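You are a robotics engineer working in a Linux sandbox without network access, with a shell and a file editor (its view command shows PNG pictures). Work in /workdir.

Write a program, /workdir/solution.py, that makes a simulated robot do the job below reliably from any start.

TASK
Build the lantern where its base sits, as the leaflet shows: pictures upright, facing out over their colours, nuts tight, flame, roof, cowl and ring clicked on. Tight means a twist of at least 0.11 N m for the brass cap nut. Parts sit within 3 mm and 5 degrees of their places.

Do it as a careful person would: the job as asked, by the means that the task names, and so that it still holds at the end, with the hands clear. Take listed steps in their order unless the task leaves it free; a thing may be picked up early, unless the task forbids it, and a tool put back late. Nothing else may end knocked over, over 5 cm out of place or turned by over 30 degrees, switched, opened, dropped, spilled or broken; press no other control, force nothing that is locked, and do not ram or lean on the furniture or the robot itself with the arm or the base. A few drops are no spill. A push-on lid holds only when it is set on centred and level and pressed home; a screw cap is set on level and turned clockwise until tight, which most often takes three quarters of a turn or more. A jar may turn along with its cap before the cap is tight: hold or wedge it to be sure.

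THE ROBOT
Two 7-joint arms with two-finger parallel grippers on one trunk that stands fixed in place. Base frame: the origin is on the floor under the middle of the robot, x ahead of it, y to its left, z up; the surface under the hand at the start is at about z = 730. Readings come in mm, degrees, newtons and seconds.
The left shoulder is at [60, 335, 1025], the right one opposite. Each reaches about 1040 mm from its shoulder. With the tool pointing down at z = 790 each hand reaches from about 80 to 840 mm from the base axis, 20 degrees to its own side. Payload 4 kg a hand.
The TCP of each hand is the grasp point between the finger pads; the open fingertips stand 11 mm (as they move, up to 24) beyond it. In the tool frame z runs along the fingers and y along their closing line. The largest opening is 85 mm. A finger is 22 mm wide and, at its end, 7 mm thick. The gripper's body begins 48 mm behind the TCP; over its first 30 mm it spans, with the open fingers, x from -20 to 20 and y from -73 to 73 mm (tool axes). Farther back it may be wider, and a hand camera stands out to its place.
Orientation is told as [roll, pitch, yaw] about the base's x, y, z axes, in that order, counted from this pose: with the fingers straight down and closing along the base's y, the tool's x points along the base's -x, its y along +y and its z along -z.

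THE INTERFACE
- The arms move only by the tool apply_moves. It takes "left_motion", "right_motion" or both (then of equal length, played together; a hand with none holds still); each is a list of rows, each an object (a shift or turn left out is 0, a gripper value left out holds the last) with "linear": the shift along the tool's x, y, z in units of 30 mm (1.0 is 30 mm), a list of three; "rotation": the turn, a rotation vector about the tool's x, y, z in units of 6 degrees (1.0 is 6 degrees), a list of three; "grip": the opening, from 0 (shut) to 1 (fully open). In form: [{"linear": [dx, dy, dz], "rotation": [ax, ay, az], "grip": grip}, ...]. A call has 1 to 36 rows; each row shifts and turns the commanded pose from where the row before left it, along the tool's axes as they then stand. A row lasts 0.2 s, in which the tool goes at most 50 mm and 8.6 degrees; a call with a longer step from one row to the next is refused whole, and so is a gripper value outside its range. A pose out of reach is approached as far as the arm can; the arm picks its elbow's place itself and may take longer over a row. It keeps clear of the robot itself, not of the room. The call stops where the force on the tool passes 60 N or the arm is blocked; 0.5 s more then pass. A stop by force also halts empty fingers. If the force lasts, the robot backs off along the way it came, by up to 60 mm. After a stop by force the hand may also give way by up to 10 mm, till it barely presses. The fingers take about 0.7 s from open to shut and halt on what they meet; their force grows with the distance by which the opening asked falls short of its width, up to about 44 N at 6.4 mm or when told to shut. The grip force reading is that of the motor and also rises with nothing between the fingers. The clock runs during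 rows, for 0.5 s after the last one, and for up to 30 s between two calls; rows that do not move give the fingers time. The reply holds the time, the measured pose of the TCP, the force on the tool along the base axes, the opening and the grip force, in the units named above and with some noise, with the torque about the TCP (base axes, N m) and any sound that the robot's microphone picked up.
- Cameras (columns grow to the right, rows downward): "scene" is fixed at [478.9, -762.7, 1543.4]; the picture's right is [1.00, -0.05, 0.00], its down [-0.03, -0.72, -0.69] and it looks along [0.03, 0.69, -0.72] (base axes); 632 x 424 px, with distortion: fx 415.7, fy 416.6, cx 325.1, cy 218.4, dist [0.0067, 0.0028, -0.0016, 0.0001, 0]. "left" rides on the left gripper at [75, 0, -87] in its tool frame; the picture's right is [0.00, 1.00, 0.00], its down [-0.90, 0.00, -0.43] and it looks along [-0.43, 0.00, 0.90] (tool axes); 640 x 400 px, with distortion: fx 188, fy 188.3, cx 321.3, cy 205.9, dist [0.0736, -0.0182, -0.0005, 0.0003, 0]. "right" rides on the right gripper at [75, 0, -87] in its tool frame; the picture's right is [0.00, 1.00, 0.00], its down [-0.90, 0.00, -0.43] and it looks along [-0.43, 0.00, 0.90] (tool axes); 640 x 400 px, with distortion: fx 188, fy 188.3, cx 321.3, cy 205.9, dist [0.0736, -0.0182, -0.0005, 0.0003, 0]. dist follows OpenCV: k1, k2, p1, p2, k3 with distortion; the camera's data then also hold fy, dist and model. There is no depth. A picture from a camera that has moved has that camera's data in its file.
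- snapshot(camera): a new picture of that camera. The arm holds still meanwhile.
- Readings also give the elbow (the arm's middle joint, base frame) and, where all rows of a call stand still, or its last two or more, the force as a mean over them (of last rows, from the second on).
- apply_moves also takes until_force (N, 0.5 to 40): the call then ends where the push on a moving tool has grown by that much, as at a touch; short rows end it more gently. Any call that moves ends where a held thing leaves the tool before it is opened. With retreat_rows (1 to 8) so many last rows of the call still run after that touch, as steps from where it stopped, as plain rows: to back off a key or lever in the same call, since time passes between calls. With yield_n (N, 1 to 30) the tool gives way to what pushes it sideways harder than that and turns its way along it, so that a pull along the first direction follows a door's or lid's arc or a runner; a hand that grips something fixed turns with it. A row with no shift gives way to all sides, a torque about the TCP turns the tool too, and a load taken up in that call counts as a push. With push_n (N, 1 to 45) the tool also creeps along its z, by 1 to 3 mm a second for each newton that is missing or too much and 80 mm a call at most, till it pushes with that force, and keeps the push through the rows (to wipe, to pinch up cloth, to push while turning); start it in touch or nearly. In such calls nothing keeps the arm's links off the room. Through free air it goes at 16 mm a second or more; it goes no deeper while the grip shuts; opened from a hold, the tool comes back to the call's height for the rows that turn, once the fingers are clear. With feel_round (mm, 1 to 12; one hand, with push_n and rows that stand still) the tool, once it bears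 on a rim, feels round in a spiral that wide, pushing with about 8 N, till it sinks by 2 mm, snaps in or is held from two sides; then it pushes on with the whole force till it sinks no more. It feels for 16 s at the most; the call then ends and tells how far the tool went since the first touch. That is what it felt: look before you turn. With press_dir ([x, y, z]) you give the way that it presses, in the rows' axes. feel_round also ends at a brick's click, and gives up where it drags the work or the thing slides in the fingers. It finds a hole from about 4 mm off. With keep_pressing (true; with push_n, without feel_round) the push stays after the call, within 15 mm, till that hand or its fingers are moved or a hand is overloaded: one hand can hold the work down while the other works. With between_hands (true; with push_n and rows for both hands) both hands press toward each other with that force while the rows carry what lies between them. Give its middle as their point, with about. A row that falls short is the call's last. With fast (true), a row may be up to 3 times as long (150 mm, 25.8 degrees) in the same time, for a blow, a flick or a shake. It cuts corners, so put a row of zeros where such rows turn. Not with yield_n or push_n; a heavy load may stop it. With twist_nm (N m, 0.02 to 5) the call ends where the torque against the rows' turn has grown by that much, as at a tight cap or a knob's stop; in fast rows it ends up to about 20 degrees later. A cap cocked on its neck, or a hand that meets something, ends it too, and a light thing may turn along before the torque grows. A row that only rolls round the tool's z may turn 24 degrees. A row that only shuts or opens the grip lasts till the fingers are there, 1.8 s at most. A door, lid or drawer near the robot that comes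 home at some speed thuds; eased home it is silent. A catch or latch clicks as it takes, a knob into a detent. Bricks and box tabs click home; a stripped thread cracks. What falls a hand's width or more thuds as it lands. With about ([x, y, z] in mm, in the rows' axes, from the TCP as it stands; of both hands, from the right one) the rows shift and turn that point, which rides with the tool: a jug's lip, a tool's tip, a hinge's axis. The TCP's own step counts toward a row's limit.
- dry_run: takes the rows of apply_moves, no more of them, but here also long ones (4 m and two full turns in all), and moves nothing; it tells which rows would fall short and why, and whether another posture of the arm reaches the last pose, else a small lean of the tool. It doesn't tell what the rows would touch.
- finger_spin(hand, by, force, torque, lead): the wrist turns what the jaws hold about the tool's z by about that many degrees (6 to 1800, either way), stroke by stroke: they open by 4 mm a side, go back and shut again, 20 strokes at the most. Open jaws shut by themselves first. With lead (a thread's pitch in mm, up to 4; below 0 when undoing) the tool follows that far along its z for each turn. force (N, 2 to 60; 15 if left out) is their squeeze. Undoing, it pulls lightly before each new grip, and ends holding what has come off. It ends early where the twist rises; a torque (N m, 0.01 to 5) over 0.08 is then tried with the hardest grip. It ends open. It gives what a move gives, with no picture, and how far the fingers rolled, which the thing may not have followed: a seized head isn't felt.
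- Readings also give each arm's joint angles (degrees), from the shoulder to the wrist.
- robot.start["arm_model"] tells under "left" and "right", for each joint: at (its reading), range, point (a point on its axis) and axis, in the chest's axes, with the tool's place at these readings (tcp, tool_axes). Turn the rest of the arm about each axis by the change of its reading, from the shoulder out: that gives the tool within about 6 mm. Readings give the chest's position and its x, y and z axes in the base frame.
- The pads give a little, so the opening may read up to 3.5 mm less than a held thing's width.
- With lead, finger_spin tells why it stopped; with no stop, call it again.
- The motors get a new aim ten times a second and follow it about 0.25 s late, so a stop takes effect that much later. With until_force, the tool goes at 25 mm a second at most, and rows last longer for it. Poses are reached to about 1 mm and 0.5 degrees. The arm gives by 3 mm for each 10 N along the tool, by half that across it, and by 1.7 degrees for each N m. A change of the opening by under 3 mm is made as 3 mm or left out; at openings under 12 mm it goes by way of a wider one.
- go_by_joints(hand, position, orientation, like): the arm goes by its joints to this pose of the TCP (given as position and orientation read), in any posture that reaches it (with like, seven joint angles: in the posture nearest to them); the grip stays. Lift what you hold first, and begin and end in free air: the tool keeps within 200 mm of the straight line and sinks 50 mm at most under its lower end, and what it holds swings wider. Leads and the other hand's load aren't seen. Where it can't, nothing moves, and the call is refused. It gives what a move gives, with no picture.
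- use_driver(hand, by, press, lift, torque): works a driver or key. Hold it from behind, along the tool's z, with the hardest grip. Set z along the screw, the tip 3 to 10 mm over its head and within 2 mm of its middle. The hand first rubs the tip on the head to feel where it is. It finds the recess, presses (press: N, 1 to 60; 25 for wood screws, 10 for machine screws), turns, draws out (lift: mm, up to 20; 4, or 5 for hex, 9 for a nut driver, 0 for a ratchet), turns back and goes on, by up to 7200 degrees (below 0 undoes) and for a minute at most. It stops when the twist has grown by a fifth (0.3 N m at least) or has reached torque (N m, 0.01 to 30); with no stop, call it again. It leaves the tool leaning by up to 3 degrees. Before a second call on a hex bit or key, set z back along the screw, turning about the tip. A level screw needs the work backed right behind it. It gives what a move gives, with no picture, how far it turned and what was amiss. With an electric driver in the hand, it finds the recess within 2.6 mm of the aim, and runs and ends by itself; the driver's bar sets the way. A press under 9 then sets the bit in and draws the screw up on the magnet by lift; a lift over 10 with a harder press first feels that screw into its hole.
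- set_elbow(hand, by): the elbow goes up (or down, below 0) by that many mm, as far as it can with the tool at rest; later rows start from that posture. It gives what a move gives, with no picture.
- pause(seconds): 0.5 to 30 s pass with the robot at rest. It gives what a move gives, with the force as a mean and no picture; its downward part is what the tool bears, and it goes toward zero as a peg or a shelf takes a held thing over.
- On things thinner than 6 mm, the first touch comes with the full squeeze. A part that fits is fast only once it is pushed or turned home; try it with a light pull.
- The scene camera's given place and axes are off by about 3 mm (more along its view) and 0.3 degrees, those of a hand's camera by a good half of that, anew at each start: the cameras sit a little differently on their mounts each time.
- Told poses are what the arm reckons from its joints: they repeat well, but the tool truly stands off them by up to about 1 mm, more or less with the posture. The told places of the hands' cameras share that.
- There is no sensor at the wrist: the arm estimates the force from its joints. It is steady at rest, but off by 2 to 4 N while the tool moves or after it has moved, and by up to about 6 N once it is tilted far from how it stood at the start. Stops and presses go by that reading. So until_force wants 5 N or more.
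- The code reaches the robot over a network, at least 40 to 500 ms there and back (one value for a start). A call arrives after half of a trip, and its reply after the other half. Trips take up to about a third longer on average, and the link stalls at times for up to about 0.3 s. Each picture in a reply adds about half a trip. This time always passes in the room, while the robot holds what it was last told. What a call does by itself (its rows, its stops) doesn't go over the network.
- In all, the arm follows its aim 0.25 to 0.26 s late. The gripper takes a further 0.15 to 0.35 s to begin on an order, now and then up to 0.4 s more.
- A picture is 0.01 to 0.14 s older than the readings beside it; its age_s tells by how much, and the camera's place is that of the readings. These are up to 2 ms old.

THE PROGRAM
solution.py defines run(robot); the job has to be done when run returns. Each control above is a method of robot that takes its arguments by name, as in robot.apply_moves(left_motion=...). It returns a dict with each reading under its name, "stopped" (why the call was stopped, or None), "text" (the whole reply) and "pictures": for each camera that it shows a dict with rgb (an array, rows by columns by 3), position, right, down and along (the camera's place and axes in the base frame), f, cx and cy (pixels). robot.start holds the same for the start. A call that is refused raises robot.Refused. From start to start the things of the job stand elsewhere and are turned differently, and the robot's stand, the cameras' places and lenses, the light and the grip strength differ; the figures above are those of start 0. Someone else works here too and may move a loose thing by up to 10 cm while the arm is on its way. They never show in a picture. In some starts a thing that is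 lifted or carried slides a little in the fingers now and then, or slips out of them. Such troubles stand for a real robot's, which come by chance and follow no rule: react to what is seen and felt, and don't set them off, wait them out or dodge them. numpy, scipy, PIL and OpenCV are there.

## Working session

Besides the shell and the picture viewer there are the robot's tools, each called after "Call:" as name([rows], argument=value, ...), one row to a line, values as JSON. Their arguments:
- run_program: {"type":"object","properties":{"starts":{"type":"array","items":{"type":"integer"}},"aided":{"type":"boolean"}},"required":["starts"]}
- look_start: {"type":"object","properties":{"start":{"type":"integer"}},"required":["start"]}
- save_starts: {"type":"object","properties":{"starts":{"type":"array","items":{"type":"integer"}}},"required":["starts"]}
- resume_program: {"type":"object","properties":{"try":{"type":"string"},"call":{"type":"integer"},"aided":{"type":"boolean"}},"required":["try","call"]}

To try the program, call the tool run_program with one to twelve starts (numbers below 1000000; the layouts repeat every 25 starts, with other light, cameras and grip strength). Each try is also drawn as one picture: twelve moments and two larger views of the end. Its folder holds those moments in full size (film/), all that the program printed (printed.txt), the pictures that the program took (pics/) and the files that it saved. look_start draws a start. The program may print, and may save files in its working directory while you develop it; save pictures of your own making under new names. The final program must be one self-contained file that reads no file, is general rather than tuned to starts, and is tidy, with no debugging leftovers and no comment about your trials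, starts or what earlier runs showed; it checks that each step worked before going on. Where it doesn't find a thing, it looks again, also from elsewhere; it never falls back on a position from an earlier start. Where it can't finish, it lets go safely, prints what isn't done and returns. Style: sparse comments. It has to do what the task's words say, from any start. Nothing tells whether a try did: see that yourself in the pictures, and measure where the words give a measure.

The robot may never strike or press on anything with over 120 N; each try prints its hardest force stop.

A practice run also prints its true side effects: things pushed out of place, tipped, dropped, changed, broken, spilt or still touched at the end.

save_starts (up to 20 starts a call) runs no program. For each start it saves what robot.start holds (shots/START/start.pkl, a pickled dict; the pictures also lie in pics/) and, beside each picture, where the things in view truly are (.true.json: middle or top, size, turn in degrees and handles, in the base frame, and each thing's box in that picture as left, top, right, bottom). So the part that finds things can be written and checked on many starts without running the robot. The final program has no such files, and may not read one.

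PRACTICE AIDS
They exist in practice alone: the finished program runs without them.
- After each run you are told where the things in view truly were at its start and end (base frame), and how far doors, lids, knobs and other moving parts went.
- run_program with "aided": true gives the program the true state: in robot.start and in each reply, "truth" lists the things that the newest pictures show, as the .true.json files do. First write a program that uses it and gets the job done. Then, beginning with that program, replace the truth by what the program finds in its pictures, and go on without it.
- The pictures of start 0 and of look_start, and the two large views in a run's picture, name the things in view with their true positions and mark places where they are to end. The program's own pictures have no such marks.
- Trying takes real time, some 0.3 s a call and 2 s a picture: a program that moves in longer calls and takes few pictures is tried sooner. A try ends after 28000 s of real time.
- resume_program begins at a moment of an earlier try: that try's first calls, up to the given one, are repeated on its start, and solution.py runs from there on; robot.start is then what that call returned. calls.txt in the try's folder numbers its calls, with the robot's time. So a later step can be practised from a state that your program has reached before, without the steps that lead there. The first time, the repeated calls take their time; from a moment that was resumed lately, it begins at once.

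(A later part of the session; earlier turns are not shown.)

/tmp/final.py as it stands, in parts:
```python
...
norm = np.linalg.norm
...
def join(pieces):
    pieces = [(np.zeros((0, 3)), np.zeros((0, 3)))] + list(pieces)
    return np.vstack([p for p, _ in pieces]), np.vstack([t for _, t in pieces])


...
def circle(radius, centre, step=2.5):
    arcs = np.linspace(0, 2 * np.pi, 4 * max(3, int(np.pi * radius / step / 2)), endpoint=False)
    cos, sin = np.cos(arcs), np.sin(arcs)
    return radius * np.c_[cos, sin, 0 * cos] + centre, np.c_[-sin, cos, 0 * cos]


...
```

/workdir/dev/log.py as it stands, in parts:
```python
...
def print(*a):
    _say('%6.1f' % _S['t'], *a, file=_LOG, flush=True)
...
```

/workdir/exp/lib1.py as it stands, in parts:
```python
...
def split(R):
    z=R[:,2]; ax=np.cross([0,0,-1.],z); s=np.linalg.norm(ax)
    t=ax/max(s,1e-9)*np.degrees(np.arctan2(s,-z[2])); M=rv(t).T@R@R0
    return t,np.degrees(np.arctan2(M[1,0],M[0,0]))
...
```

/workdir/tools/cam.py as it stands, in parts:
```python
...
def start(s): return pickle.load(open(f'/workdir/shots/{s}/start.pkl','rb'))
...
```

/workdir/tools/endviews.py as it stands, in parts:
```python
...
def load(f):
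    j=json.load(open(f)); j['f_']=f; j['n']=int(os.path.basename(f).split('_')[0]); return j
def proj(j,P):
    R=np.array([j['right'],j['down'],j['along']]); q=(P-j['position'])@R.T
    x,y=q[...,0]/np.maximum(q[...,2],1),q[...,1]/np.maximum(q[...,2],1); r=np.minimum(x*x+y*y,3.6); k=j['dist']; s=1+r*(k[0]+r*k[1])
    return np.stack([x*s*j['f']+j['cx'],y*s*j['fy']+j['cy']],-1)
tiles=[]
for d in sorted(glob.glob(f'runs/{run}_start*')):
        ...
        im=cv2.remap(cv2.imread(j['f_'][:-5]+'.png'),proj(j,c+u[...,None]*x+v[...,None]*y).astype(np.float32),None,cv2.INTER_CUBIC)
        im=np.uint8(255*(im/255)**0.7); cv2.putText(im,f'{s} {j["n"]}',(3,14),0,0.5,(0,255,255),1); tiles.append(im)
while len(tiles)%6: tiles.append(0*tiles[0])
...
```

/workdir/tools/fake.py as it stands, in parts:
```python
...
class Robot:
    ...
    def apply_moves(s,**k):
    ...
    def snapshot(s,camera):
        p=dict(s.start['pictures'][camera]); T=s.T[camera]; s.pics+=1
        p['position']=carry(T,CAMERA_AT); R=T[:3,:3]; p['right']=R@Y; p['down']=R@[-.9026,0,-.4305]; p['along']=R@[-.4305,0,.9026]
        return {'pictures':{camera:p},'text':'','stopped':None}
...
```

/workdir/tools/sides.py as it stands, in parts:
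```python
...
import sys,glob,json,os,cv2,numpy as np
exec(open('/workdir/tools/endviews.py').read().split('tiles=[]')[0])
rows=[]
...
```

View /tmp/m.png

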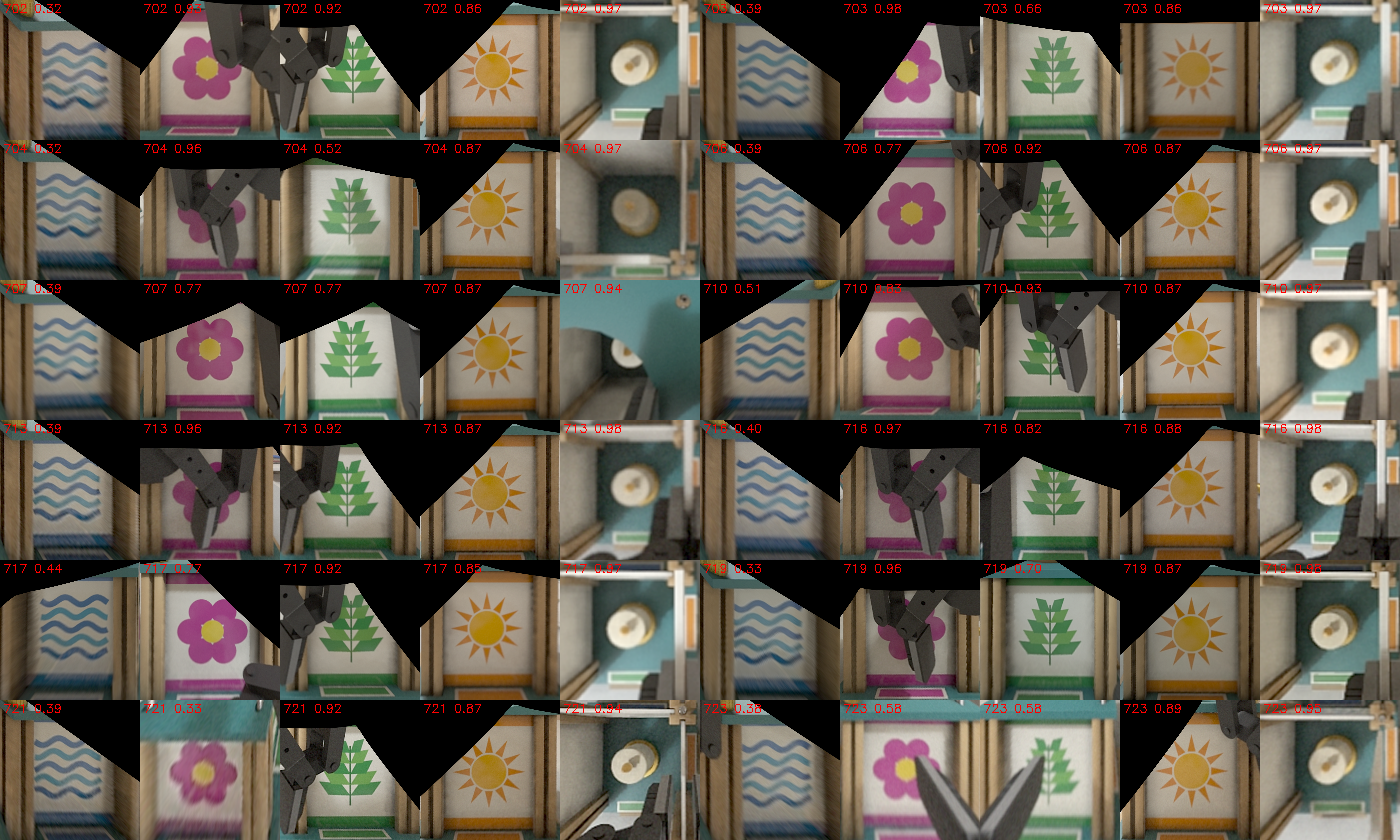

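```bash
cd /workdir && cat > tools/seq.py <<'E'
"""Call sequence of a final-build try, with camera places: seq.py RUN START T0 T1"""
import sys,glob,json,os,numpy as np
d=f'runs/{sys.argv[1]}_start{sys.argv[2]}'; t0,t1=map(float,sys.argv[3:5])
F=sorted([f for f in glob.glob(d+'/pics/*.json') if 'true' not in f and not os.path.basename(f).startswith('000')],key=lambda f:int(os.path.basename(f).split('_')[0]))
k=0; out=''
for l in open(d+'/calls.txt'):
    w=l.split(); t=float(w[1])
    if w[3]=='snapshot':
        f=F[k]; k+=1
        if t0<=t<=t1: print(out,'|',w[0],t,os.path.basename(f)[:-5],np.round(json.load(open(f))['position']).astype(int)); out=''
    elif t0<=t<=t1: out+={'apply_moves':'m','dry_run':'d','finger_spin':'S','go_by_joints':'J'}[w[3]]
print(out)
E
python tools/seq.py 024 710 1400 2800; echo; python tools/seq.py 024 721 1400 2900
```

```text
SSmm | 644 1542.7 703_right [ 773 -119 1046]
dm | 647 1548.4 706_right [ 498 -102  833]
dmm | 651 1560.2 710_right [422 -25 833]
dm | 654 1566.8 713_right [521  11 854]
dmdm | 659 1579.5 718_left [494 -70 917]
mmmmmmmdmdmm | 672 1604.4 731_left [ 742   -4 1056]
 | 673 1605.1 732_right [ 574  110 1045]
mmmmmmmm | 682 1622.0 742_left [ 743   -5 1067]
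 | 683 1622.7 743_right [ 574  110 1045]
dmdmmmmmmmSSSmm | 699 1843.8 760_left [ 742  -28 1056]
dm | 702 1849.1 763_left [842 116 887]
dm | 705 1856.0 766_left [771 231 883]
dmm | 709 1867.2 770_left [684  29 934]
dmm | 713 1883.9 775_left [774 225 875]
dmm | 717 1895.8 779_left [626 118 972]
dm | 720 1902.5 782_left [844 114 979]
dm | 723 1907.9 785_left [831 160 882]
dm | 726 1911.2 788_left [882 160 889]
dm | 729 1916.2 791_left [855 200 882]
dm | 732 1925.0 794_left [872 178 916]
mmmmmmmdmdmm | 745 1949.1 807_left [ 604  -86 1068]
 | 746 1949.9 808_right [ 603 -180  988]
mmmmmmmmmm | 757 1975.3 820_left [ 603  -90 1072]
 | 758 1975.9 821_right [ 603 -180  988]
dmdmdm | 765 1993.5 828_right [ 668 -118  984]
dm | 768 2000.1 831_right [604  -4 984]
dm | 771 2004.8 834_right [ 585 -110 1009]
dm | 774 2014.6 837_right [ 547 -178 1045]
dm | 777 2020.5 840_right [ 541   27 1036]
dm | 780 2026.3 843_right [ 662  -45 1070]
dm | 783 2035.6 846_right [ 652 -236  860]
dm | 786 2040.5 849_right [ 553 -235  860]
dm | 789 2047.6 852_right [ 564 -127  890]
dm | 792 2055.7 855_right [ 674 -172  899]
mmmmmmmdmmmmmmdm | 809 2084.7 873_right [ 638 -248  836]
dm | 812 2091.5 876_right [ 638 -380  836]
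dm | 815 2094.9 879_right [ 601 -317  865]
dm | 818 2102.8 882_right [ 648 -206  856]
mmmmmmmdmmmmmmdm | 835 2133.3 899_right [ 600 -236  835]
dm | 838 2139.8 902_right [ 665 -351  835]
dm | 841 2145.8 905_right [ 578 -349  856]
dm | 844 2152.8 908_right [ 673 -311  896]
mmmmmmmdmdmm | 857 2178.1 921_right [ 673  -55 1036]
 | 858 2178.7 922_left [504 -81 987]
mmmmmmmmmm | 869 2199.3 934_right [ 675  -54 1047]
 | 870 2199.9 935_left [504 -81 987]
dmdmmmmmmmSSSmm | 886 2418.6 952_right [ 678 -104 1039]
dmdm | 891 2429.2 957_left [520 130 825]
dm | 894 2435.0 960_left [444  30 849]
dm | 897 2439.0 963_left [444 175 880]
dm | 900 2446.8 966_left [531 130 876]
mmmmmmmdmdmm | 913 2472.2 979_left [ 648  104 1024]
 | 914 2472.8 980_right [ 557  -53 1045]
mmmmmmmm | 923 2488.9 990_left [ 648  105 1035]
 | 924 2489.6 991_right [ 557  -53 1045]
dmdmmmmmmmSSSmm | 940 2709.7 1008_left [ 650  -28 1046]
dmdm | 945 2721.9 1013_right [ 656 -224  898]
dm | 948 2727.5 1016_right [ 742 -271  898]
dm | 951 2732.0 1019_right [ 770 -122  920]
dm | 954 2743.6 1022_right [ 796 -158  943]
mmmmmmmdmdmmm | 968 2769.5 1036_right [ 711    4 1074]
 | 969 2770.2 1037_left [ 500  -26 1025]
mmmmmmmm | 978 2787.9 1047_right [ 710    5 1084]
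 | 979 2788.6 1048_left [ 500  -26 1025]
dmdmm

SSmm | 685 1502.8 743_right [ 780 -106 1050]
dm | 688 1507.7 746_right [ 654 -389  835]
dm | 691 1512.9 750_right [ 626 -284  836]
dm | 694 1515.6 753_right [ 590 -347  864]
dm | 697 1522.5 756_right [ 605 -392  917]
mmmmmmmdmdm | 709 1540.5 768_right [ 711 -350  886]
dm | 712 1545.7 771_right [ 589 -225  887]
dmm | 716 1555.5 775_right [ 528 -382  921]
dm | 719 1560.6 778_right [ 571 -406  836]
dm | 722 1565.8 781_right [ 676 -379  836]
dm | 725 1571.9 784_right [ 611 -297  856]
dm | 728 1578.1 787_right [ 713 -290  862]
mmmmmmmdmmmmmmdm | 745 1606.1 805_right [ 588 -261  835]
dm | 748 1612.1 808_right [ 652 -376  835]
dm | 751 1617.3 811_right [ 565 -373  856]
dm | 754 1622.7 814_right [ 607 -376  917]
mmmmmmmdmdmmm | 768 1645.2 828_right [ 753   45 1059]
 | 769 1645.6 829_left [ 564  115 1032]
mmmmmmmm | 778 1660.3 838_right [ 758   43 1069]
 | 779 1660.7 839_left [ 564  115 1032]
dmdmmmmmmmSSSmm | 795 1883.2 857_left [ 714  -38 1053]
dmdm | 800 1893.8 862_right [529 -41 863]
dm | 803 1900.2 865_right [439  10 859]
dm | 806 1906.0 868_right [525 -86 890]
dm | 809 1912.2 872_right [472  11 896]
mmmmmmmdmdmm | 822 1932.2 885_right [ 569  -17 1039]
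 | 823 1932.6 886_left [ 521   68 1031]
mmmmmmmm | 832 1946.5 895_right [ 569  -15 1055]
 | 833 1946.8 896_left [ 521   68 1031]
dmdmdm | 840 1962.1 903_right [ 672 -119  983]
dm | 843 1968.2 906_right [607  -4 983]
dm | 846 1972.2 909_right [ 590 -111 1007]
dm | 849 1981.9 912_right [ 551 -180 1043]
dm | 852 1986.8 915_right [ 545   26 1035]
dm | 855 1991.8 918_right [ 666  -48 1069]
dm | 858 1999.8 921_right [496  39 834]
dm | 861 2004.1 924_right [429   2 834]
dmm | 865 2014.3 929_right [495 -80 855]
dmm | 869 2027.0 933_right [422  -5 896]
mmmmmmmdmmmmmmdm | 886 2052.2 950_right [ 517 -226  834]
dm | 889 2057.4 953_right [ 593 -303  835]
dm | 892 2062.6 956_right [ 516 -345  856]
dm | 895 2067.7 959_right [ 564 -404  863]
mmmmmmmdmmmmmmdm | 912 2097.0 976_right [ 564 -261  834]
dm | 915 2102.2 979_right [ 640 -338  834]
dm | 918 2108.3 982_right [ 542 -374  856]
dm | 921 2115.8 985_right [ 621 -287  896]
mmmmmmmdmdmm | 934 2137.4 999_right [ 643  -16 1037]
 | 935 2137.9 1000_left [ 507 -138  961]
mmmmmmmm | 944 2152.2 1009_right [ 645  -14 1047]
 | 945 2152.6 1010_left [ 507 -138  961]
dmdmmmmmmmSSSmm | 961 2374.1 1028_right [ 678 -105 1044]
dmdm | 966 2384.2 1033_left [532  82 834]
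dm | 969 2391.8 1036_left [495 -61 834]
dm | 972 2394.6 1039_left [496  11 863]
dm | 975 2399.1 1042_left [545 -38 898]
mmmmmmmdmdmmm | 989 2421.8 1056_left [ 663  -18 1037]
 | 990 2422.2 1057_right [507  85 959]
mmmmmmmm | 999 2436.4 1066_left [ 665  -19 1048]
 | 1000 2436.8 1067_right [507  85 959]
dmdmmmmmmmSSSmm | 1016 2656.7 1085_left [ 606  -45 1042]
dmdm | 1021 2667.4 1090_right [ 656 -225  898]
dm | 1024 2672.9 1093_right [ 792 -206  920]
dmJdm | 1030 2696.3 1099_right [ 770 -124  919]
dm | 1033 2720.0 1102_right [ 795 -158  944]
mmmmmmmdmdmmm | 1047 2743.7 1116_right [ 711    3 1075]
 | 1048 2744.2 1117_left [ 501  -23 1026]
mmmmmmmm | 1057 2760.5 1126_right [ 712    5 1085]
 | 1058 2760.9 1127_left [ 501  -23 1026]
dmdmmmmmmmmmmmmmmmmdm | 1080 2796.4 1150_right [ 559 -149  848]
dm | 1083 2801.6 1153_right [ 442 -116  849]
dm | 1086 2809.9 1156_right [ 484 -239  873]
dm | 1089 2817.8 1159_right [ 551 -164  895]
mmmmmmmdmdmmm | 1103 2840.4 1173_right [ 723   12 1084]
 | 1104 2840.8 1174_left [ 552  -23 1043]
mmmmmmmmmm | 1115 2875.4 1185_right [ 723    9 1095]
 | 1116 2875.8 1186_left [ 552  -23 1043]
dmdmmmmmmmmmmm
```

```bash
cd /workdir && cat > tools/zoom.py <<'E'
"""zoom.py RUN START x,y,z half N... : upright crops about a point from a final-build try's pictures"""
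import sys,glob,json,os,cv2,numpy as np
exec(open('/workdir/tools/endviews.py').read().split('tiles=[]')[0])
tiles=[]
for spec in ' '.join(sys.argv[2:]).split('/'):
    s,c,h,*ns=spec.split(); c=np.array(c.split(','),float); h=float(h)
    for n in ns:
        j=load(glob.glob(f'runs/{run}_start{s}/pics/{int(n):03d}_*t.json')[0])
        z=c-j['position']; z/=np.linalg.norm(z); x=np.cross(z,(0,0,1.)); x/=np.linalg.norm(x); y=np.cross(z,x)
        u,v=np.meshgrid(*[np.linspace(-h,h,300)]*2)
        im=cv2.remap(cv2.imread(j['f_'][:-5]+'.png'),proj(j,c+u[...,None]*x+v[...,None]*y).astype(np.float32),None,cv2.INTER_CUBIC)
        im=np.uint8(255*(im/255)**0.7); cv2.putText(im,f'{s} {j["n"]}',(3,14),0,0.5,(0,255,255),1); cv2.circle(im,(150,150),1,(0,0,255),-1); tiles.append(im)
C=int(os.environ.get('C',5))
while len(tiles)%C: tiles.append(0*tiles[0])
cv2.imwrite('/tmp/m.png',np.vstack([np.hstack(tiles[i:i+C]) for i in range(0,len(tiles),C)]))
E
python tools/zoom.py 024 710 605,-80,900 45 807 808 820 821 828 / 721 605,-80,900 45 885 886 895 896 903 / 710 605,-80,900 45 921 922 934 935 952
```

```text
(no output)
```

View /tmp/m.png

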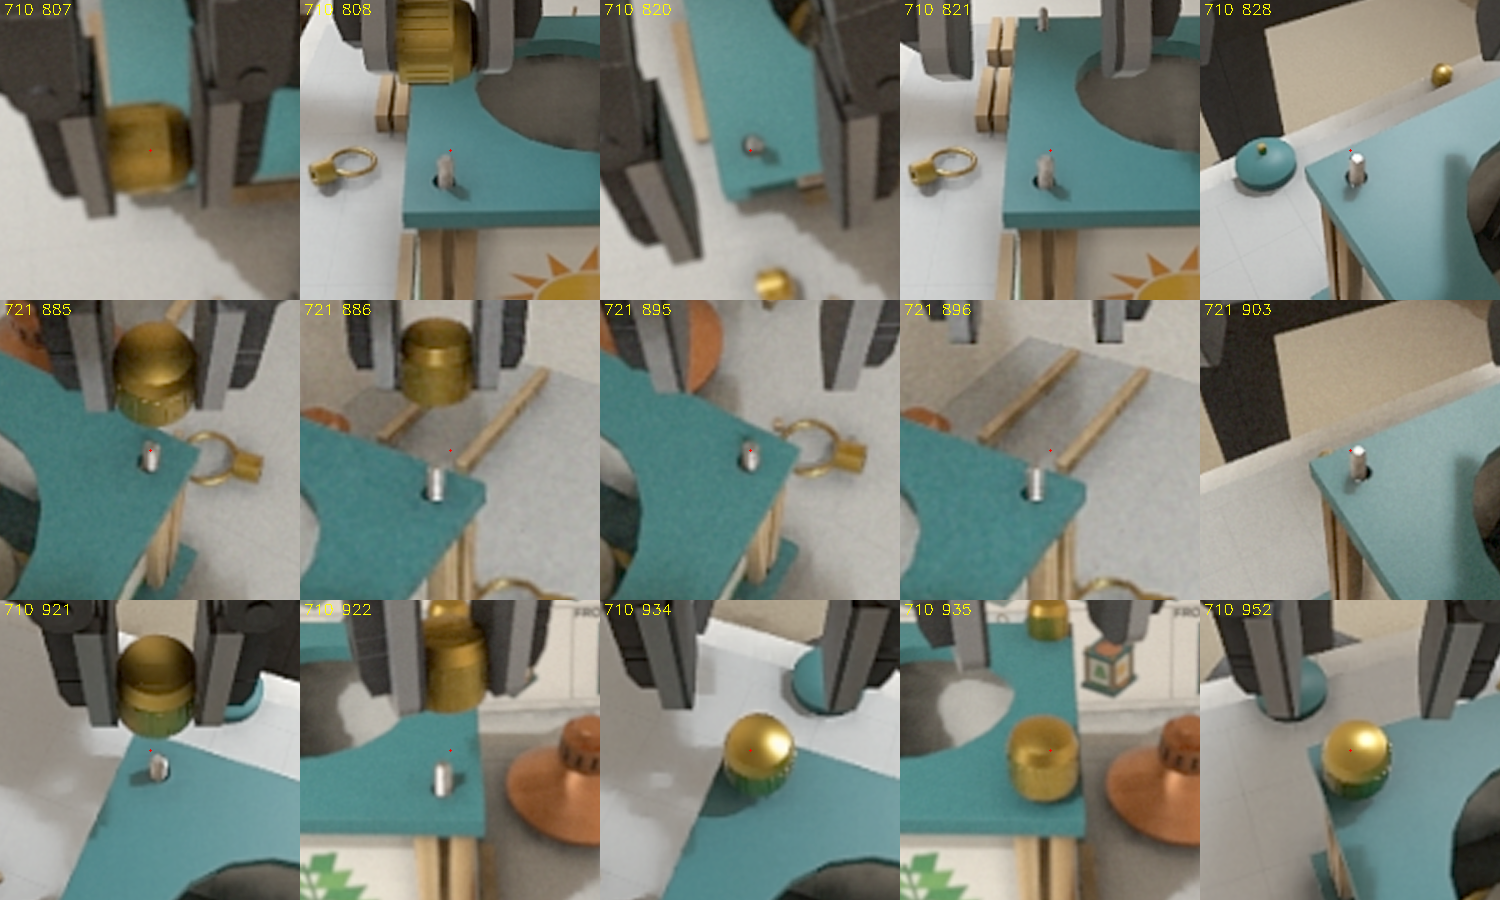

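```bash
cd /workdir && python - <<'E'
import json,glob,numpy as np
for s,ns in (710,(763,766,770)),(710,(785,788,791)),(721,(862,865,868)):
    A=np.zeros((3,3)); b=np.zeros(3)
    for n in ns:
        j=json.load(open(glob.glob(f'runs/024_start{s}/pics/{n}_*t.json')[0])); print(s,n,j['position'],j['along'])
E
python tools/zoom.py 024 710 790,130,750 70 763 766 770 775 779 782 785 788 791 794 / 721 495,16,749 40 862 865 868 872 921
```

```text
710 763 [841.8, 115.6, 886.8] [-0.0853, 0.0484, -0.9952]
710 766 [770.7, 231.4, 882.8] [0.3576, -0.6194, -0.6988]
710 770 [683.9, 29.3, 934.3] [0.6182, 0.3541, -0.7018]
710 785 [831.0, 159.7, 881.9] [-0.0921, 0.0029, -0.9958]
710 788 [881.5, 159.7, 888.9] [-0.0928, 0.0028, -0.9957]
710 791 [855.4, 200.0, 881.9] [-0.0498, 0.0822, -0.9953]
721 862 [528.9, -40.9, 863.0] [-0.4285, -0.0029, -0.9035]
721 865 [438.9, 10.4, 858.6] [0.6163, -0.363, -0.6988]
721 868 [524.8, -86.3, 889.8] [0.0017, -0.1003, -0.9949]
```

View /tmp/m.png

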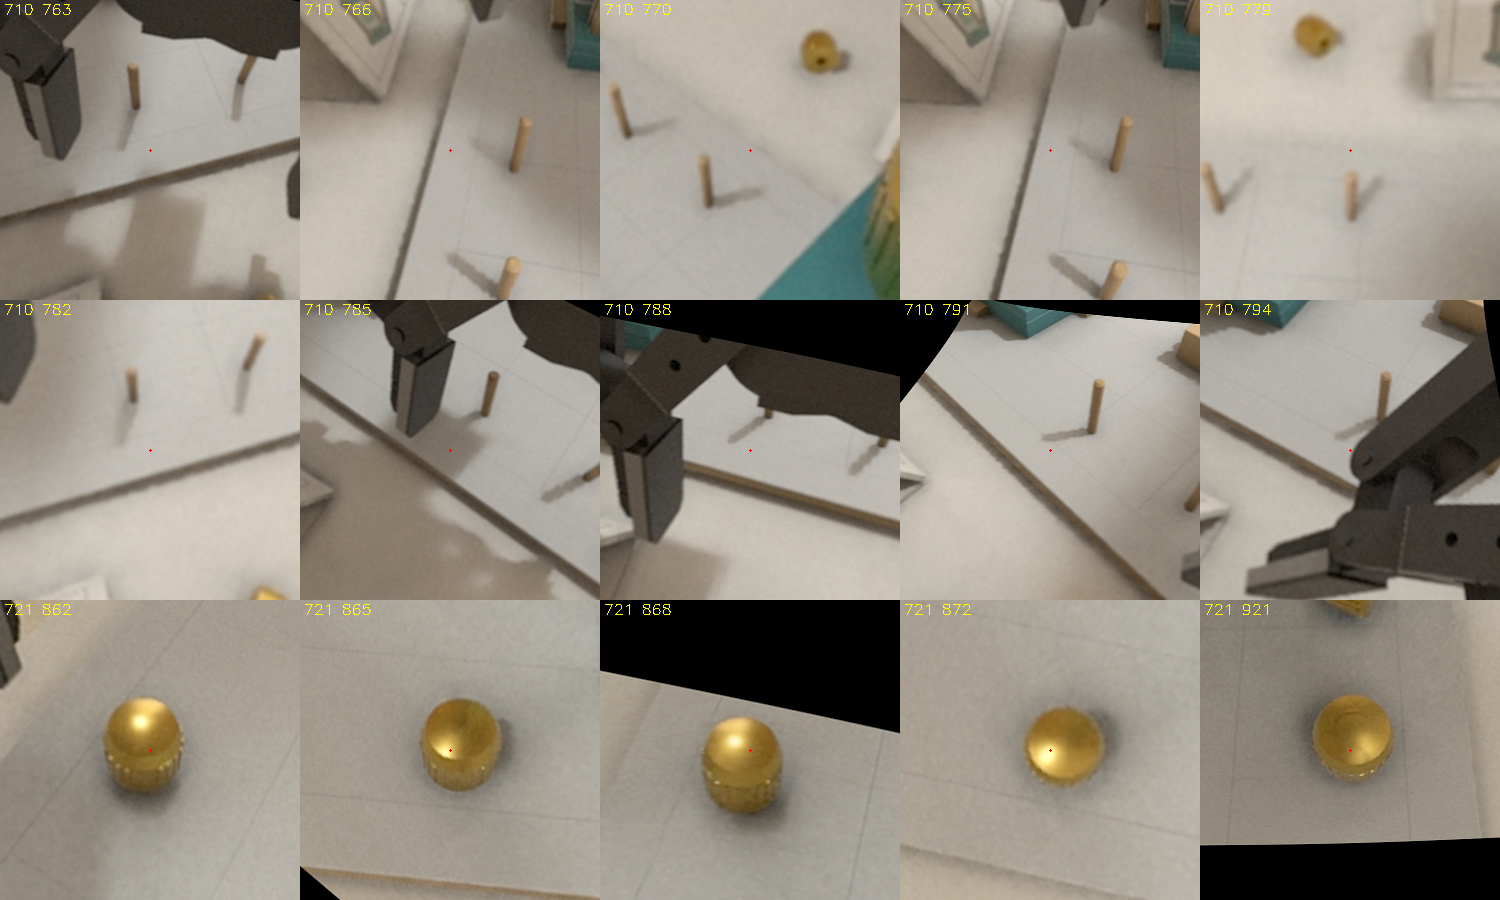

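```bash
cd /workdir && python tools/seq.py 024 710 0 700 | head -70; python tools/zoom.py 024 710 852,168,742 30 763 766 770 775 779 782 785 788 791 794 / 721 510,-35,749 40 862 865 868 872 921
```

```text
JJ | 3 19.9 005_left [ 530  215 1119]
 | 4 20.6 006_right [ 528 -215 1118]
dmdm | 9 31.0 012_left [ 651  -10 1036]
dm | 12 36.2 016_left [ 650  -12 1025]
dm | 15 39.9 020_left [ 672  -21 1049]
dm | 18 45.8 024_left [640  43 985]
dm | 21 54.7 028_left [ 471   12 1025]
dm | 24 58.4 031_left [ 460  178 1038]
dm | 27 62.4 035_left [ 586  334 1042]
dm | 30 67.5 039_left [ 742  218 1061]
dm | 33 71.4 042_left [ 752   38 1062]
dmdm | 38 82.7 050_right [ 651  -35 1038]
dm | 41 88.1 054_right [ 650  -33 1026]
dm | 44 91.7 057_right [ 671  -24 1050]
dm | 47 97.6 061_right [640 -88 986]
dm | 50 104.7 065_right [ 752 -153 1054]
dm | 53 109.4 068_right [ 731 -473 1025]
dm | 56 113.2 072_right [ 589 -473 1016]
dm | 59 118.6 076_right [ 471 -248 1006]
dm | 62 122.6 079_right [ 471  -78 1017]
dm | 65 157.3 083_right [ 758 -134  931]
dm | 68 160.8 086_right [ 706 -223  955]
dm | 71 165.6 090_right [ 795  -79 1010]
dm | 74 174.2 094_right [ 756 -134  933]
dm | 77 177.6 097_right [ 706 -222  956]
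dm | 80 182.1 101_right [ 794  -78 1011]
dm | 83 189.3 104_right [820 -54 916]
mmmmmmmdmmmmmmdmdm | 102 224.8 126_left [755 118 987]
dm | 105 228.2 129_left [ 845  117 1000]
dmdm | 110 242.5 135_right [ 614 -229  844]
dm | 113 248.3 139_right [ 529 -313  844]
dm | 116 257.1 142_right [ 506 -187  868]
dm | 119 263.6 146_right [ 536 -151  902]
mmmmmmmdmdmmm | 133 289.1 161_right [646  51 906]
 | 134 289.8 162_left [ 570  128 1017]
mmmmmmmm | 143 307.0 172_right [646  51 914]
 | 144 307.6 173_left [ 570  128 1017]
dmdm | 149 318.6 179_right [ 607 -271  853]
dm | 152 325.4 182_right [ 680 -399  852]
dm | 155 331.1 186_right [ 583 -397  876]
dm | 158 341.5 189_right [ 651 -317  925]
mmmmmmmdmdmm | 171 367.0 203_right [668  32 946]
 | 172 367.8 204_left [518 -26 896]
mmmmmmmmm | 182 389.1 216_right [670  35 940]
 | 183 389.8 217_left [518 -26 896]
dmdm | 188 403.8 222_right [ 585 -400  849]
dm | 191 410.4 226_right [ 659 -529  848]
dm | 194 415.6 229_right [ 551 -506  875]
dm | 197 428.3 232_right [ 656 -501  924]
mmmmmmmdmdmmm | 211 455.5 248_right [724  11 972]
 | 212 456.2 249_left [519 -26 918]
mmmmmmmm | 221 477.4 258_right [723  12 952]
 | 222 478.0 259_left [519 -26 918]
dmdm | 227 490.9 265_right [ 544 -220  855]
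dm | 230 496.8 268_right [ 512 -340  855]
dm | 233 500.7 271_right [ 448 -228  882]
dm | 236 512.6 275_right [ 463 -379  820]
mmmmmmmdmmmmmmdm | 253 543.2 293_right [ 559 -424  857]
dm | 256 549.2 296_right [ 592 -305  856]
dm | 259 555.0 299_right [ 492 -306  881]
dm | 262 567.1 302_right [ 526 -436  881]
mmmmmmmdmdmm | 275 592.5 316_right [ 659 -111  937]
 | 276 593.2 317_left [660  76 974]
mmmmmmmm | 285 611.3 327_right [ 658 -111  941]
 | 286 612.0 328_left [660  76 974]
dmdmmmmmmmmmmmmmmdmdm | 308 659.2 351_left [ 782  131 1013]
mmmmmmmdmdmm | 321 682.7 365_left [ 736  -81 1156]
 | 322 683.3 366_right [ 641 -203  994]
mmmmm
```

View /tmp/m.png

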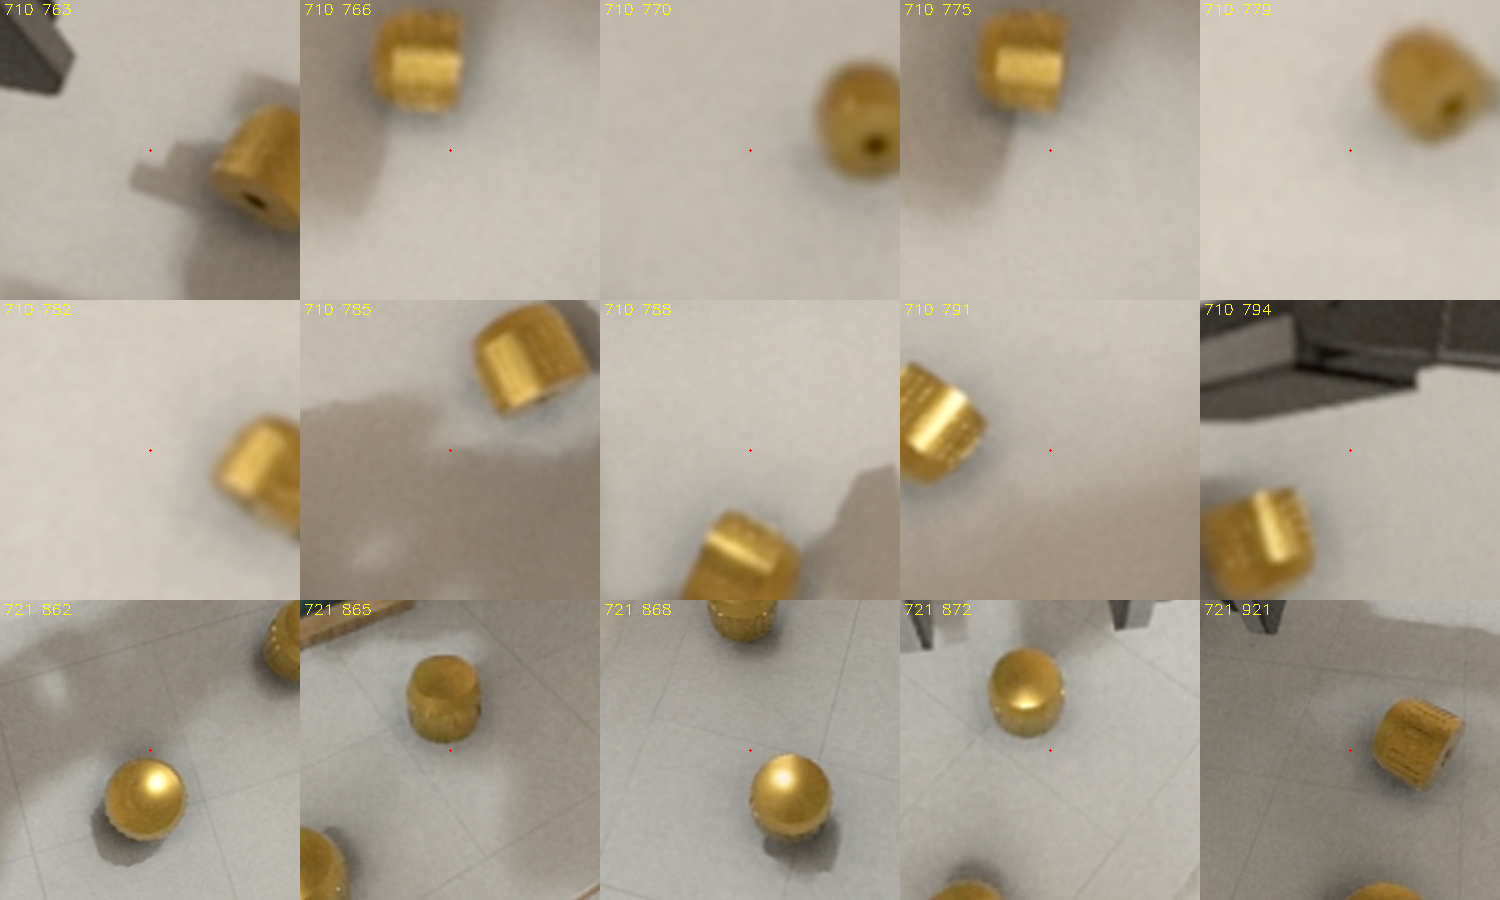

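```bash
cd /workdir && cp solution.py old/solution_024.py && python tools/seq.py 024 704 2350 3000; python tools/seq.py 024 710 2780 3300; cat > solution.py <<'E'
import numpy as np
def show(tag, r):
    print(tag, r['time'], r['stopped'], r['right_position'], r['right_orientation'], r['right_contact_force'], r['right_finger_gap'], [l for l in r['text'].splitlines() if l.startswith('heard')])
    for t in r.get('truth') or []:
        if ('nut' in t['name'] and t['centre'][0] < 650) or 'frame' in t['name']: print('    ', t['name'], t['centre'], t.get('tilt'), t.get('yaw'))
def run(robot):
    show('start', robot.start)
    show('snap', robot.snapshot(camera='left') | {k: v for k, v in robot.start.items() if k.startswith('right')})
    robot.snapshot(camera='right')
    r = robot.apply_moves(right_motion=[{'grip': 30.8 / 85}]); show('open', r)
    robot.snapshot(camera='left'); robot.snapshot(camera='right')
    r = robot.apply_moves(right_motion=[{}] * 5); show('wait', r)
    robot.snapshot(camera='left')
E
```

```text
mmmmmSSSmm | 953 2569.3 1019_left [ 648   17 1040]
dmdm | 958 2578.8 1024_right [ 655 -176  898]
dm | 961 2583.6 1027_right [ 740 -224  898]
dm | 964 2587.4 1030_right [770 -75 920]
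dm | 967 2598.5 1033_right [ 783 -121  953]
mmmmmmmdmdmmm | 981 2618.9 1047_right [ 703   40 1085]
 | 982 2619.2 1048_left [ 581  165 1026]
mmmmmmmm | 991 2634.6 1058_right [ 705   42 1094]
 | 992 2635.0 1059_left [ 581  165 1026]
dmdmmmmmmmmmmmmmmmmmdmdm | 1017 2676.7 1084_right [ 661 -164  849]
dm | 1020 2682.9 1087_right [531 -89 849]
dmm | 1024 2692.7 1091_right [ 550 -205  873]
dm | 1027 2700.9 1094_right [ 583 -121  915]
mmmmmmmdmdmmm | 1041 2722.2 1108_right [ 683   64 1106]
 | 1042 2722.5 1109_left [ 553   27 1044]
mmmmmmmmmm | 1053 2756.0 1120_right [ 684   63 1071]
 | 1054 2756.3 1121_left [ 553   27 1044]
mmm | 1058 2762.8 1125_right [ 684   63 1116]
 | 1059 2763.2 1126_left [ 553   27 1044]
dmdm | 1064 2774.0 1132_left [589 164 840]
dm | 1067 2782.3 1135_left [439  78 841]
dm | 1070 2786.5 1138_left [512 116 874]
dm | 1073 2801.1 1141_left [519 246 832]
mmmmmmmmdmdm | 1086 2822.1 1154_left [589 165 840]
dm | 1089 2830.4 1157_left [440  78 840]
dm | 1092 2834.6 1160_left [512 117 873]
dm | 1095 2845.1 1163_left [550 157 916]
mmmmmmmdmmmmmmdm | 1112 2871.2 1180_left [568 203 866]
dm | 1115 2876.2 1183_left [686 235 863]
dm | 1118 2880.0 1186_left [593 313 892]
dm | 1121 2890.2 1189_left [696 222 885]
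mmmmmmmdmdmm | 1134 2913.1 1202_left [ 658  129 1099]
 | 1135 2913.4 1203_right [ 660  -80 1074]
mmmmmmmm | 1144 2928.2 1213_left [ 661  128 1107]
 | 1145 2928.6 1214_right [ 660  -80 1074]
dmdmmmmmmmmmmmmmmmmmmdm
mmmm | 978 2787.9 1047_right [ 710    5 1084]
 | 979 2788.6 1048_left [ 500  -26 1025]
dmdmmmmmmmmmmmmmmmmmdm | 1002 2829.3 1071_right [508  -2 849]
dm | 1005 2836.0 1074_right [ 506 -151  850]
dm | 1008 2840.5 1077_right [430 -57 876]
dm | 1011 2847.8 1080_right [524 -37 894]
mmmmmmmdmdmdm | 1025 2874.3 1094_right [ 548 -227  943]
dmm | 1029 2885.0 1098_right [399  32 944]
dm | 1032 2890.8 1101_right [553 -49 950]
dm | 1035 2899.3 1104_right [448 -35 878]
dm | 1038 2906.6 1107_right [ 596 -179  884]
dm | 1041 2911.3 1110_right [546 -87 881]
dm | 1044 2919.9 1113_right [459 -41 868]
mmmmmmmdmdmm | 1057 2942.9 1127_right [ 567    9 1058]
 | 1058 2943.6 1128_left [ 583  112 1024]
mmmmmmmm | 1067 2961.0 1137_right [ 568   10 1069]
 | 1068 2961.7 1138_left [ 583  112 1024]
dmdmmmmmmmmmmmmmdmdm | 1089 3004.3 1159_left [527 163 840]
dmm | 1093 3016.1 1163_left [431  21 870]
dm | 1096 3021.0 1166_left [528  28 864]
dm | 1099 3031.1 1169_left [620 161 836]
mmmmmmmmdmdm | 1112 3057.4 1182_left [524 164 841]
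dmm | 1116 3069.3 1186_left [451  34 840]
dm | 1119 3074.9 1189_left [526  29 865]
dm | 1122 3085.4 1193_left [543 210 830]
mmmmmmmdmmmmmmdmdm | 1141 3124.3 1212_left [695 225 862]
dm | 1144 3130.2 1215_left [608 311 863]
dmm | 1148 3140.8 1219_left [566 201 886]
dm | 1151 3150.0 1222_left [710 256 871]
mmmmmmmdmdmm | 1164 3174.6 1235_left [ 658   86 1083]
 | 1165 3175.3 1236_right [ 659 -131 1072]
mmmmmmmm | 1174 3192.9 1245_left [ 660   86 1092]
 | 1175 3193.7 1246_right [ 659 -131 1072]
dmdmmmmmmmmmmmmmmmmdm
```

Call:
resume_program(try="024_start721", call=829, aided=true)

```text
start 721: the program crashed; ended at 1944 s after 1 calls; force stops 0; side effects: lantern nut3 is still touched; picture: runs/025_start721/film.png
truly, at the start (base frame, mm): candle cup middle [605.0, -240.0, 750.0], turned 180.0 degrees; candle body middle [522.0, -304.0, 759.0], turned -160.0 degrees; battery middle [515.0, -440.0, 755.0], turned -165.0 degrees; grooved post middle [760.0, 310.0, 802.0], turned -90.0 degrees; grooved post middle [760.0, 250.0, 802.0], turned -90.0 degrees; grooved post middle [760.0, 190.0, 802.0], turned -90.0 degrees; grooved post middle [760.0, 130.0, 802.0], turned -90.0 degrees; leaf panel middle [665.0, 280.0, 797.0], turned -90.0 degrees; sun panel middle [560.0, 165.0, 797.0], turned -90.0 degrees; wave panel middle [560.0, 280.0, 797.0], turned -90.0 degrees; flower panel middle [665.0, 165.0, 797.0], turned -90.0 degrees; top frame middle [715.0, -310.0, 755.0], turned -90.0 degrees; flame top middle [511.0, -109.0, 758.0], turned 30.0 degrees; brass cap nut middle [797.0, 11.0, 749.0], turned -133.0 degrees; brass cap nut middle [495.0, 16.0, 749.0], turned -35.0 degrees; brass cap nut middle [507.0, 75.0, 749.0], turned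 -95.0 degrees
truly, at the end (base frame, mm): grooved post middle [606.0, 31.0, 814.0], turned -90.0 degrees; grooved post middle [606.0, -80.0, 814.0], turned 179.0 degrees; grooved post middle [716.0, 30.0, 814.0], turned -90.0 degrees; grooved post middle [716.0, -79.0, 814.0], turned -90.0 degrees; leaf panel middle [607.0, -24.0, 817.0], turned -90.0 degrees; sun panel middle [662.0, -79.0, 817.0], turned 0.0 degrees; wave panel middle [716.0, -24.0, 817.0], turned 90.0 degrees; flower panel middle [662.0, 30.0, 817.0], turned 179.0 degrees; top frame middle [662.0, -23.0, 881.0], turned -90.0 degrees; flame top middle [662.0, -24.0, 819.0], turned -139.0 degrees; brass cap nut middle [716.0, 31.0, 895.0], turned 164.0 degrees; brass cap nut middle [495.0, 16.0, 749.0], turned -35.0 degrees; brass cap nut middle [716.0, -79.0, 895.0], turned -41.0 degrees; brass cap nut middle [604.0, -78.0, 905.0], turned 77.0 degrees; lantern roof middle [740.0, -175.0, 773.0], turned 180.0 degrees; chimney cowl middle [484.0, -190.0, 753.0], turned 136.0 degrees
start 1943.0 stopped in row 5 (right hand): the force on the tool changed by as much as was asked; the commanded pose now lies on the row's line, as far along as the tool got [605.3, -79.8, 921.8] [0.0, 0.8, -60.2] [1.2, 0.7, 1.1] 20.8 []
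     top frame [662.0, -23.0, 881.0] 0 -90.0
     brass cap nut [495.0, 16.0, 749.0] 0 -35.0
Traceback (most recent call last):
  File "solution.py", line 8, in run
    show('snap', robot.snapshot(camera='left') | {k: v for k, v in robot.start.items() if k.startswith('right')})
    ~~~~^^^^^^^^^^^^^^^^^^^^^^^^^^^^^^^^^^^^^^^^^^^^^^^^^^^^^^^^^^^^^^^^^^^^^^^^^^^^^^^^^^^^^^^^^^^^^^^^^^^^^^^^^
  File "solution.py", line 3, in show
    print(tag, r['time'], r['stopped'], r['right_position'], r['right_orientation'], r['right_contact_force'], r['right_finger_gap'], [l for l in r['text'].splitlines() if l.startswith('heard')])
               ~^^^^^^^^
KeyError: 'time'
```

```bash
cd /workdir && cp old/solution_024.py solution.py; for p in "cap nut" "candle cup" "roof" "cowl" "ring" "flame top" "top frame"; do echo "$p: $(cat runs/02[13]_*/log.txt | grep "LOWERED $p" | sed -E 's/.*proud ([-0-9.]+).*/\1/' | sort -n | tr '\n' ' ')"; done; cat tools/dev.py | head -70
```

```text
cap nut: -1.2 -0.9 -0.8 -0.7 -0.7 -0.5 -0.3 -0.3 -0.2 -0.2 -0.2 -0.2 -0.1 -0.1 -0.1 -0.0 -0.0 -0.0 -0.0 -0.0 0.0 0.0 0.0 0.1 0.1 0.1 0.2 0.2 0.2 0.2 0.2 0.2 0.2 0.3 0.3 0.3 0.3 0.3 0.3 0.3 0.3 0.3 0.3 0.3 0.3 0.3 0.3 0.4 0.4 0.4 0.4 0.4 0.5 0.5 0.5 0.5 0.5 0.5 0.5 0.5 0.5 0.5 0.5 0.6 0.6 0.6 0.6 0.6 0.6 0.6 0.6 0.6 0.7 0.7 0.7 0.7 0.7 0.8 0.8 0.8 0.8 0.9 0.9 1.0 1.0 1.0 1.1 1.1 1.2 1.3 1.4 1.4 1.4 1.5 1.7 4.0 4.4 4.8 5.0 5.0 5.4 5.6 5.9 6.2 
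candle cup: 0.1 0.2 0.3 0.3 0.3 0.3 0.4 0.5 0.5 0.5 0.6 0.6 0.6 0.6 0.6 0.7 0.7 0.8 0.8 0.8 0.9 0.9 1.0 1.3 
roof: 1.4 1.4 1.5 1.6 1.6 1.6 1.7 1.7 1.7 1.7 1.8 1.8 1.8 1.9 1.9 1.9 2.0 2.0 2.0 2.1 2.1 2.2 2.2 
cowl: 0.2 1.3 1.5 1.6 1.7 1.7 1.7 1.7 1.7 1.7 1.8 1.8 1.8 1.8 1.8 1.9 1.9 1.9 2.0 2.1 2.1 2.1 2.4 
ring: 0.6 0.6 0.7 0.7 0.9 0.9 1.0 1.1 1.1 1.2 1.2 1.2 1.3 1.3 1.3 1.4 1.5 1.5 1.6 1.6 1.7 1.9 2.0 
flame top: 1.2 1.4 1.4 1.5 1.5 1.6 1.7 1.7 1.8 1.8 1.8 1.8 1.8 1.9 1.9 1.9 1.9 1.9 2.0 2.0 2.1 2.3 2.3 2.5 
top frame: -0.4 -0.1 -0.0 0.0 0.0 0.0 0.1 0.1 0.1 0.1 0.2 0.2 0.2 0.3 0.3 0.3 0.3 0.4 0.5 0.5 0.6 0.7 1.8 18.7 
import sys,glob; sys.path.insert(0,'/workdir/tools')
from cam import pk,tile,show,crop,proj,start,ortho,onz,tri
import pickle,os
try: os.remove('/tmp/m.png')
except OSError: pass
for f in sorted(glob.glob('/workdir/src/*.py')): exec(compile(open(f).read(),f,'exec'))
np.set_printoptions(precision=2,suppress=True,linewidth=150)
from cal0 import adj
CAL=pickle.load(open('/workdir/tools/cal_start0.pkl','rb'))
def pic0(run,n):
    p=pk(run,n)
    if 'pictures' in p: side,p=list(p['pictures'].items())[0]; p['side']=side
    return adj(p,CAL[p['side']])
def dots(p,P,centre,half,size=450,col=(255,0,0)):
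    im,M=crop(p,centre,half,size); im=im.copy()
    if len(P):
        for u,v in proj(p,P)@M[:,:2].T+M[:,2]:
            if abs(u)<5000 and abs(v)<5000: cv2.circle(im,(int(u*16),int(v*16)),14,col,-1,cv2.LINE_AA,4)
    return im[::-1,::-1].copy()
def vis(p,shape,pose):
    eye=local(pose,p['position']); P,T=shape.contour(eye); k=~shape.hides(eye,P,-0.15)
    return carry(pose,P[k]),T[k]@pose[:3,:3].T
def rpy(pos,o):
    T=shift(pos); T[:3,:3]=Rotation.from_euler('xyz',o,degrees=True).as_matrix(); return T@DOWN
class FakeArm:
    def __init__(s): s.bias=np.zeros(3); s.mount=np.eye(4)
Y0={1:-100,23:-100,7:-50,8:-50,2:50,4:50,5:50,9:50,19:100,22:100}
SURV=[1,2,4,5,6,8,9,10,12,19,22,23]
def mkview(p,arms):
    if p['side']=='scene': v=View(p)
    else:
        a=arms[p['side']]; a.pose=shift(p['tool'][0]+a.bias); a.pose[:3,:3]=p['tool'][1]; a.gap=p['gap']; v=View(p,a)
    v.truth=p.get('truth'); return v
def survey(s):
    arms={'left':FakeArm(),'right':FakeArm()}; V={}
    for f in sorted(glob.glob(f'/workdir/runs/01[02]_start{s}/*.pkl')): V[f.split('/')[-1][:-4]]=mkview(pickle.load(open(f,'rb')),arms)
    return arms,V
def vdots(v,P,centre,half,size=300,col=(255,0,0),im=None):
    u=v.project(np.array(centre,float)); s=size/(2*half*v.scale(centre)); M=np.array([[s,0,size/2-s*u[0]],[0,s,size/2-s*u[1]]])
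    im=cv2.warpAffine(np.clip(v.rgb if im is None else im,0,255).astype(np.uint8),M,(size,size),flags=cv2.INTER_CUBIC)
    if len(P):
        for a,b in v.project(P)@M[:,:2].T+M[:,2]:
            if abs(a)<5000 and abs(b)<5000: cv2.circle(im,(int(a*16),int(b*16)),13,col,-1,cv2.LINE_AA,4)
    return im[::-1,::-1].copy()
def vdraw(v,shape,pose,size=300,half=None,**k):
    return vdots(v,carry(pose,visible_edges(v,shape,pose,**k)[0]),carry(pose,shape.centre),half or shape.radius*1.5,size)
def calibrated(s):
    arms,V=survey(s); site=shift(660,-25+Y0.get(s,0),759)
    for side,a in arms.items():
        a.mount,a.site,a.sup=calibrate([v for n,v in V.items() if n[:2]=='c'+side[0]],site@nudge(np.array([1.5,-1.5,0,0,0,1]))); a.bias=site[:3,3]-a.site[:3,3]
    return arms,V,site
def truths(V):
    out={}
    for v in V.values():
        for t in v.truth or []:
            if not any(k[0]==t['name'] and norm(np.subtract(k[1],t['centre']))<12 for k in out): out[t['name'],tuple(t['centre'])]=t
    return list(out.values())
NAMES={'cup':CUP,'body':BODY,'battery':BATTERY,'flame':FLAME,'cowl':COWL,'ring':RING,'nut':NUT,'roof':ROOF}
def mkscene(s):
    arms,V,site=calibrated(s); sc=Scene(site); hv=[v for v in V.values() if v.arm]
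    P=carry(site,plane(BOARD_LOW,BOARD_HIGH,10,BOARD).reshape(-1,3))
    for a in arms.values(): a.grey=np.median(np.vstack([sample(v.tint,v.project(P))[v.shows(P)] for v in hv if v.arm is a]),0)
    sc.sort_panels(hv)
    return arms,V,hv,sc
KINDS={k:v for k,v in globals().items() if isinstance(v,Kind)}
def rview(run,s,n,pose=None):
    d=pickle.load(open(f'/workdir/runs/{run:03d}_start{s}/v/{n}.pkl','rb')); a=FakeArm()
    a.pose,a.gap,a.bias,a.mount,a.grey,a.side=d['pose'],d['gap'],d['bias'],d['mount'],d['grey'],d['side']
    if 'survey' in d['tag']:
        fs=sorted(glob.glob(f'/workdir/runs/{run:03d}_start{s}/v/*.pkl'),key=lambda f:int(f.split('/')[-1][:-4]))
```

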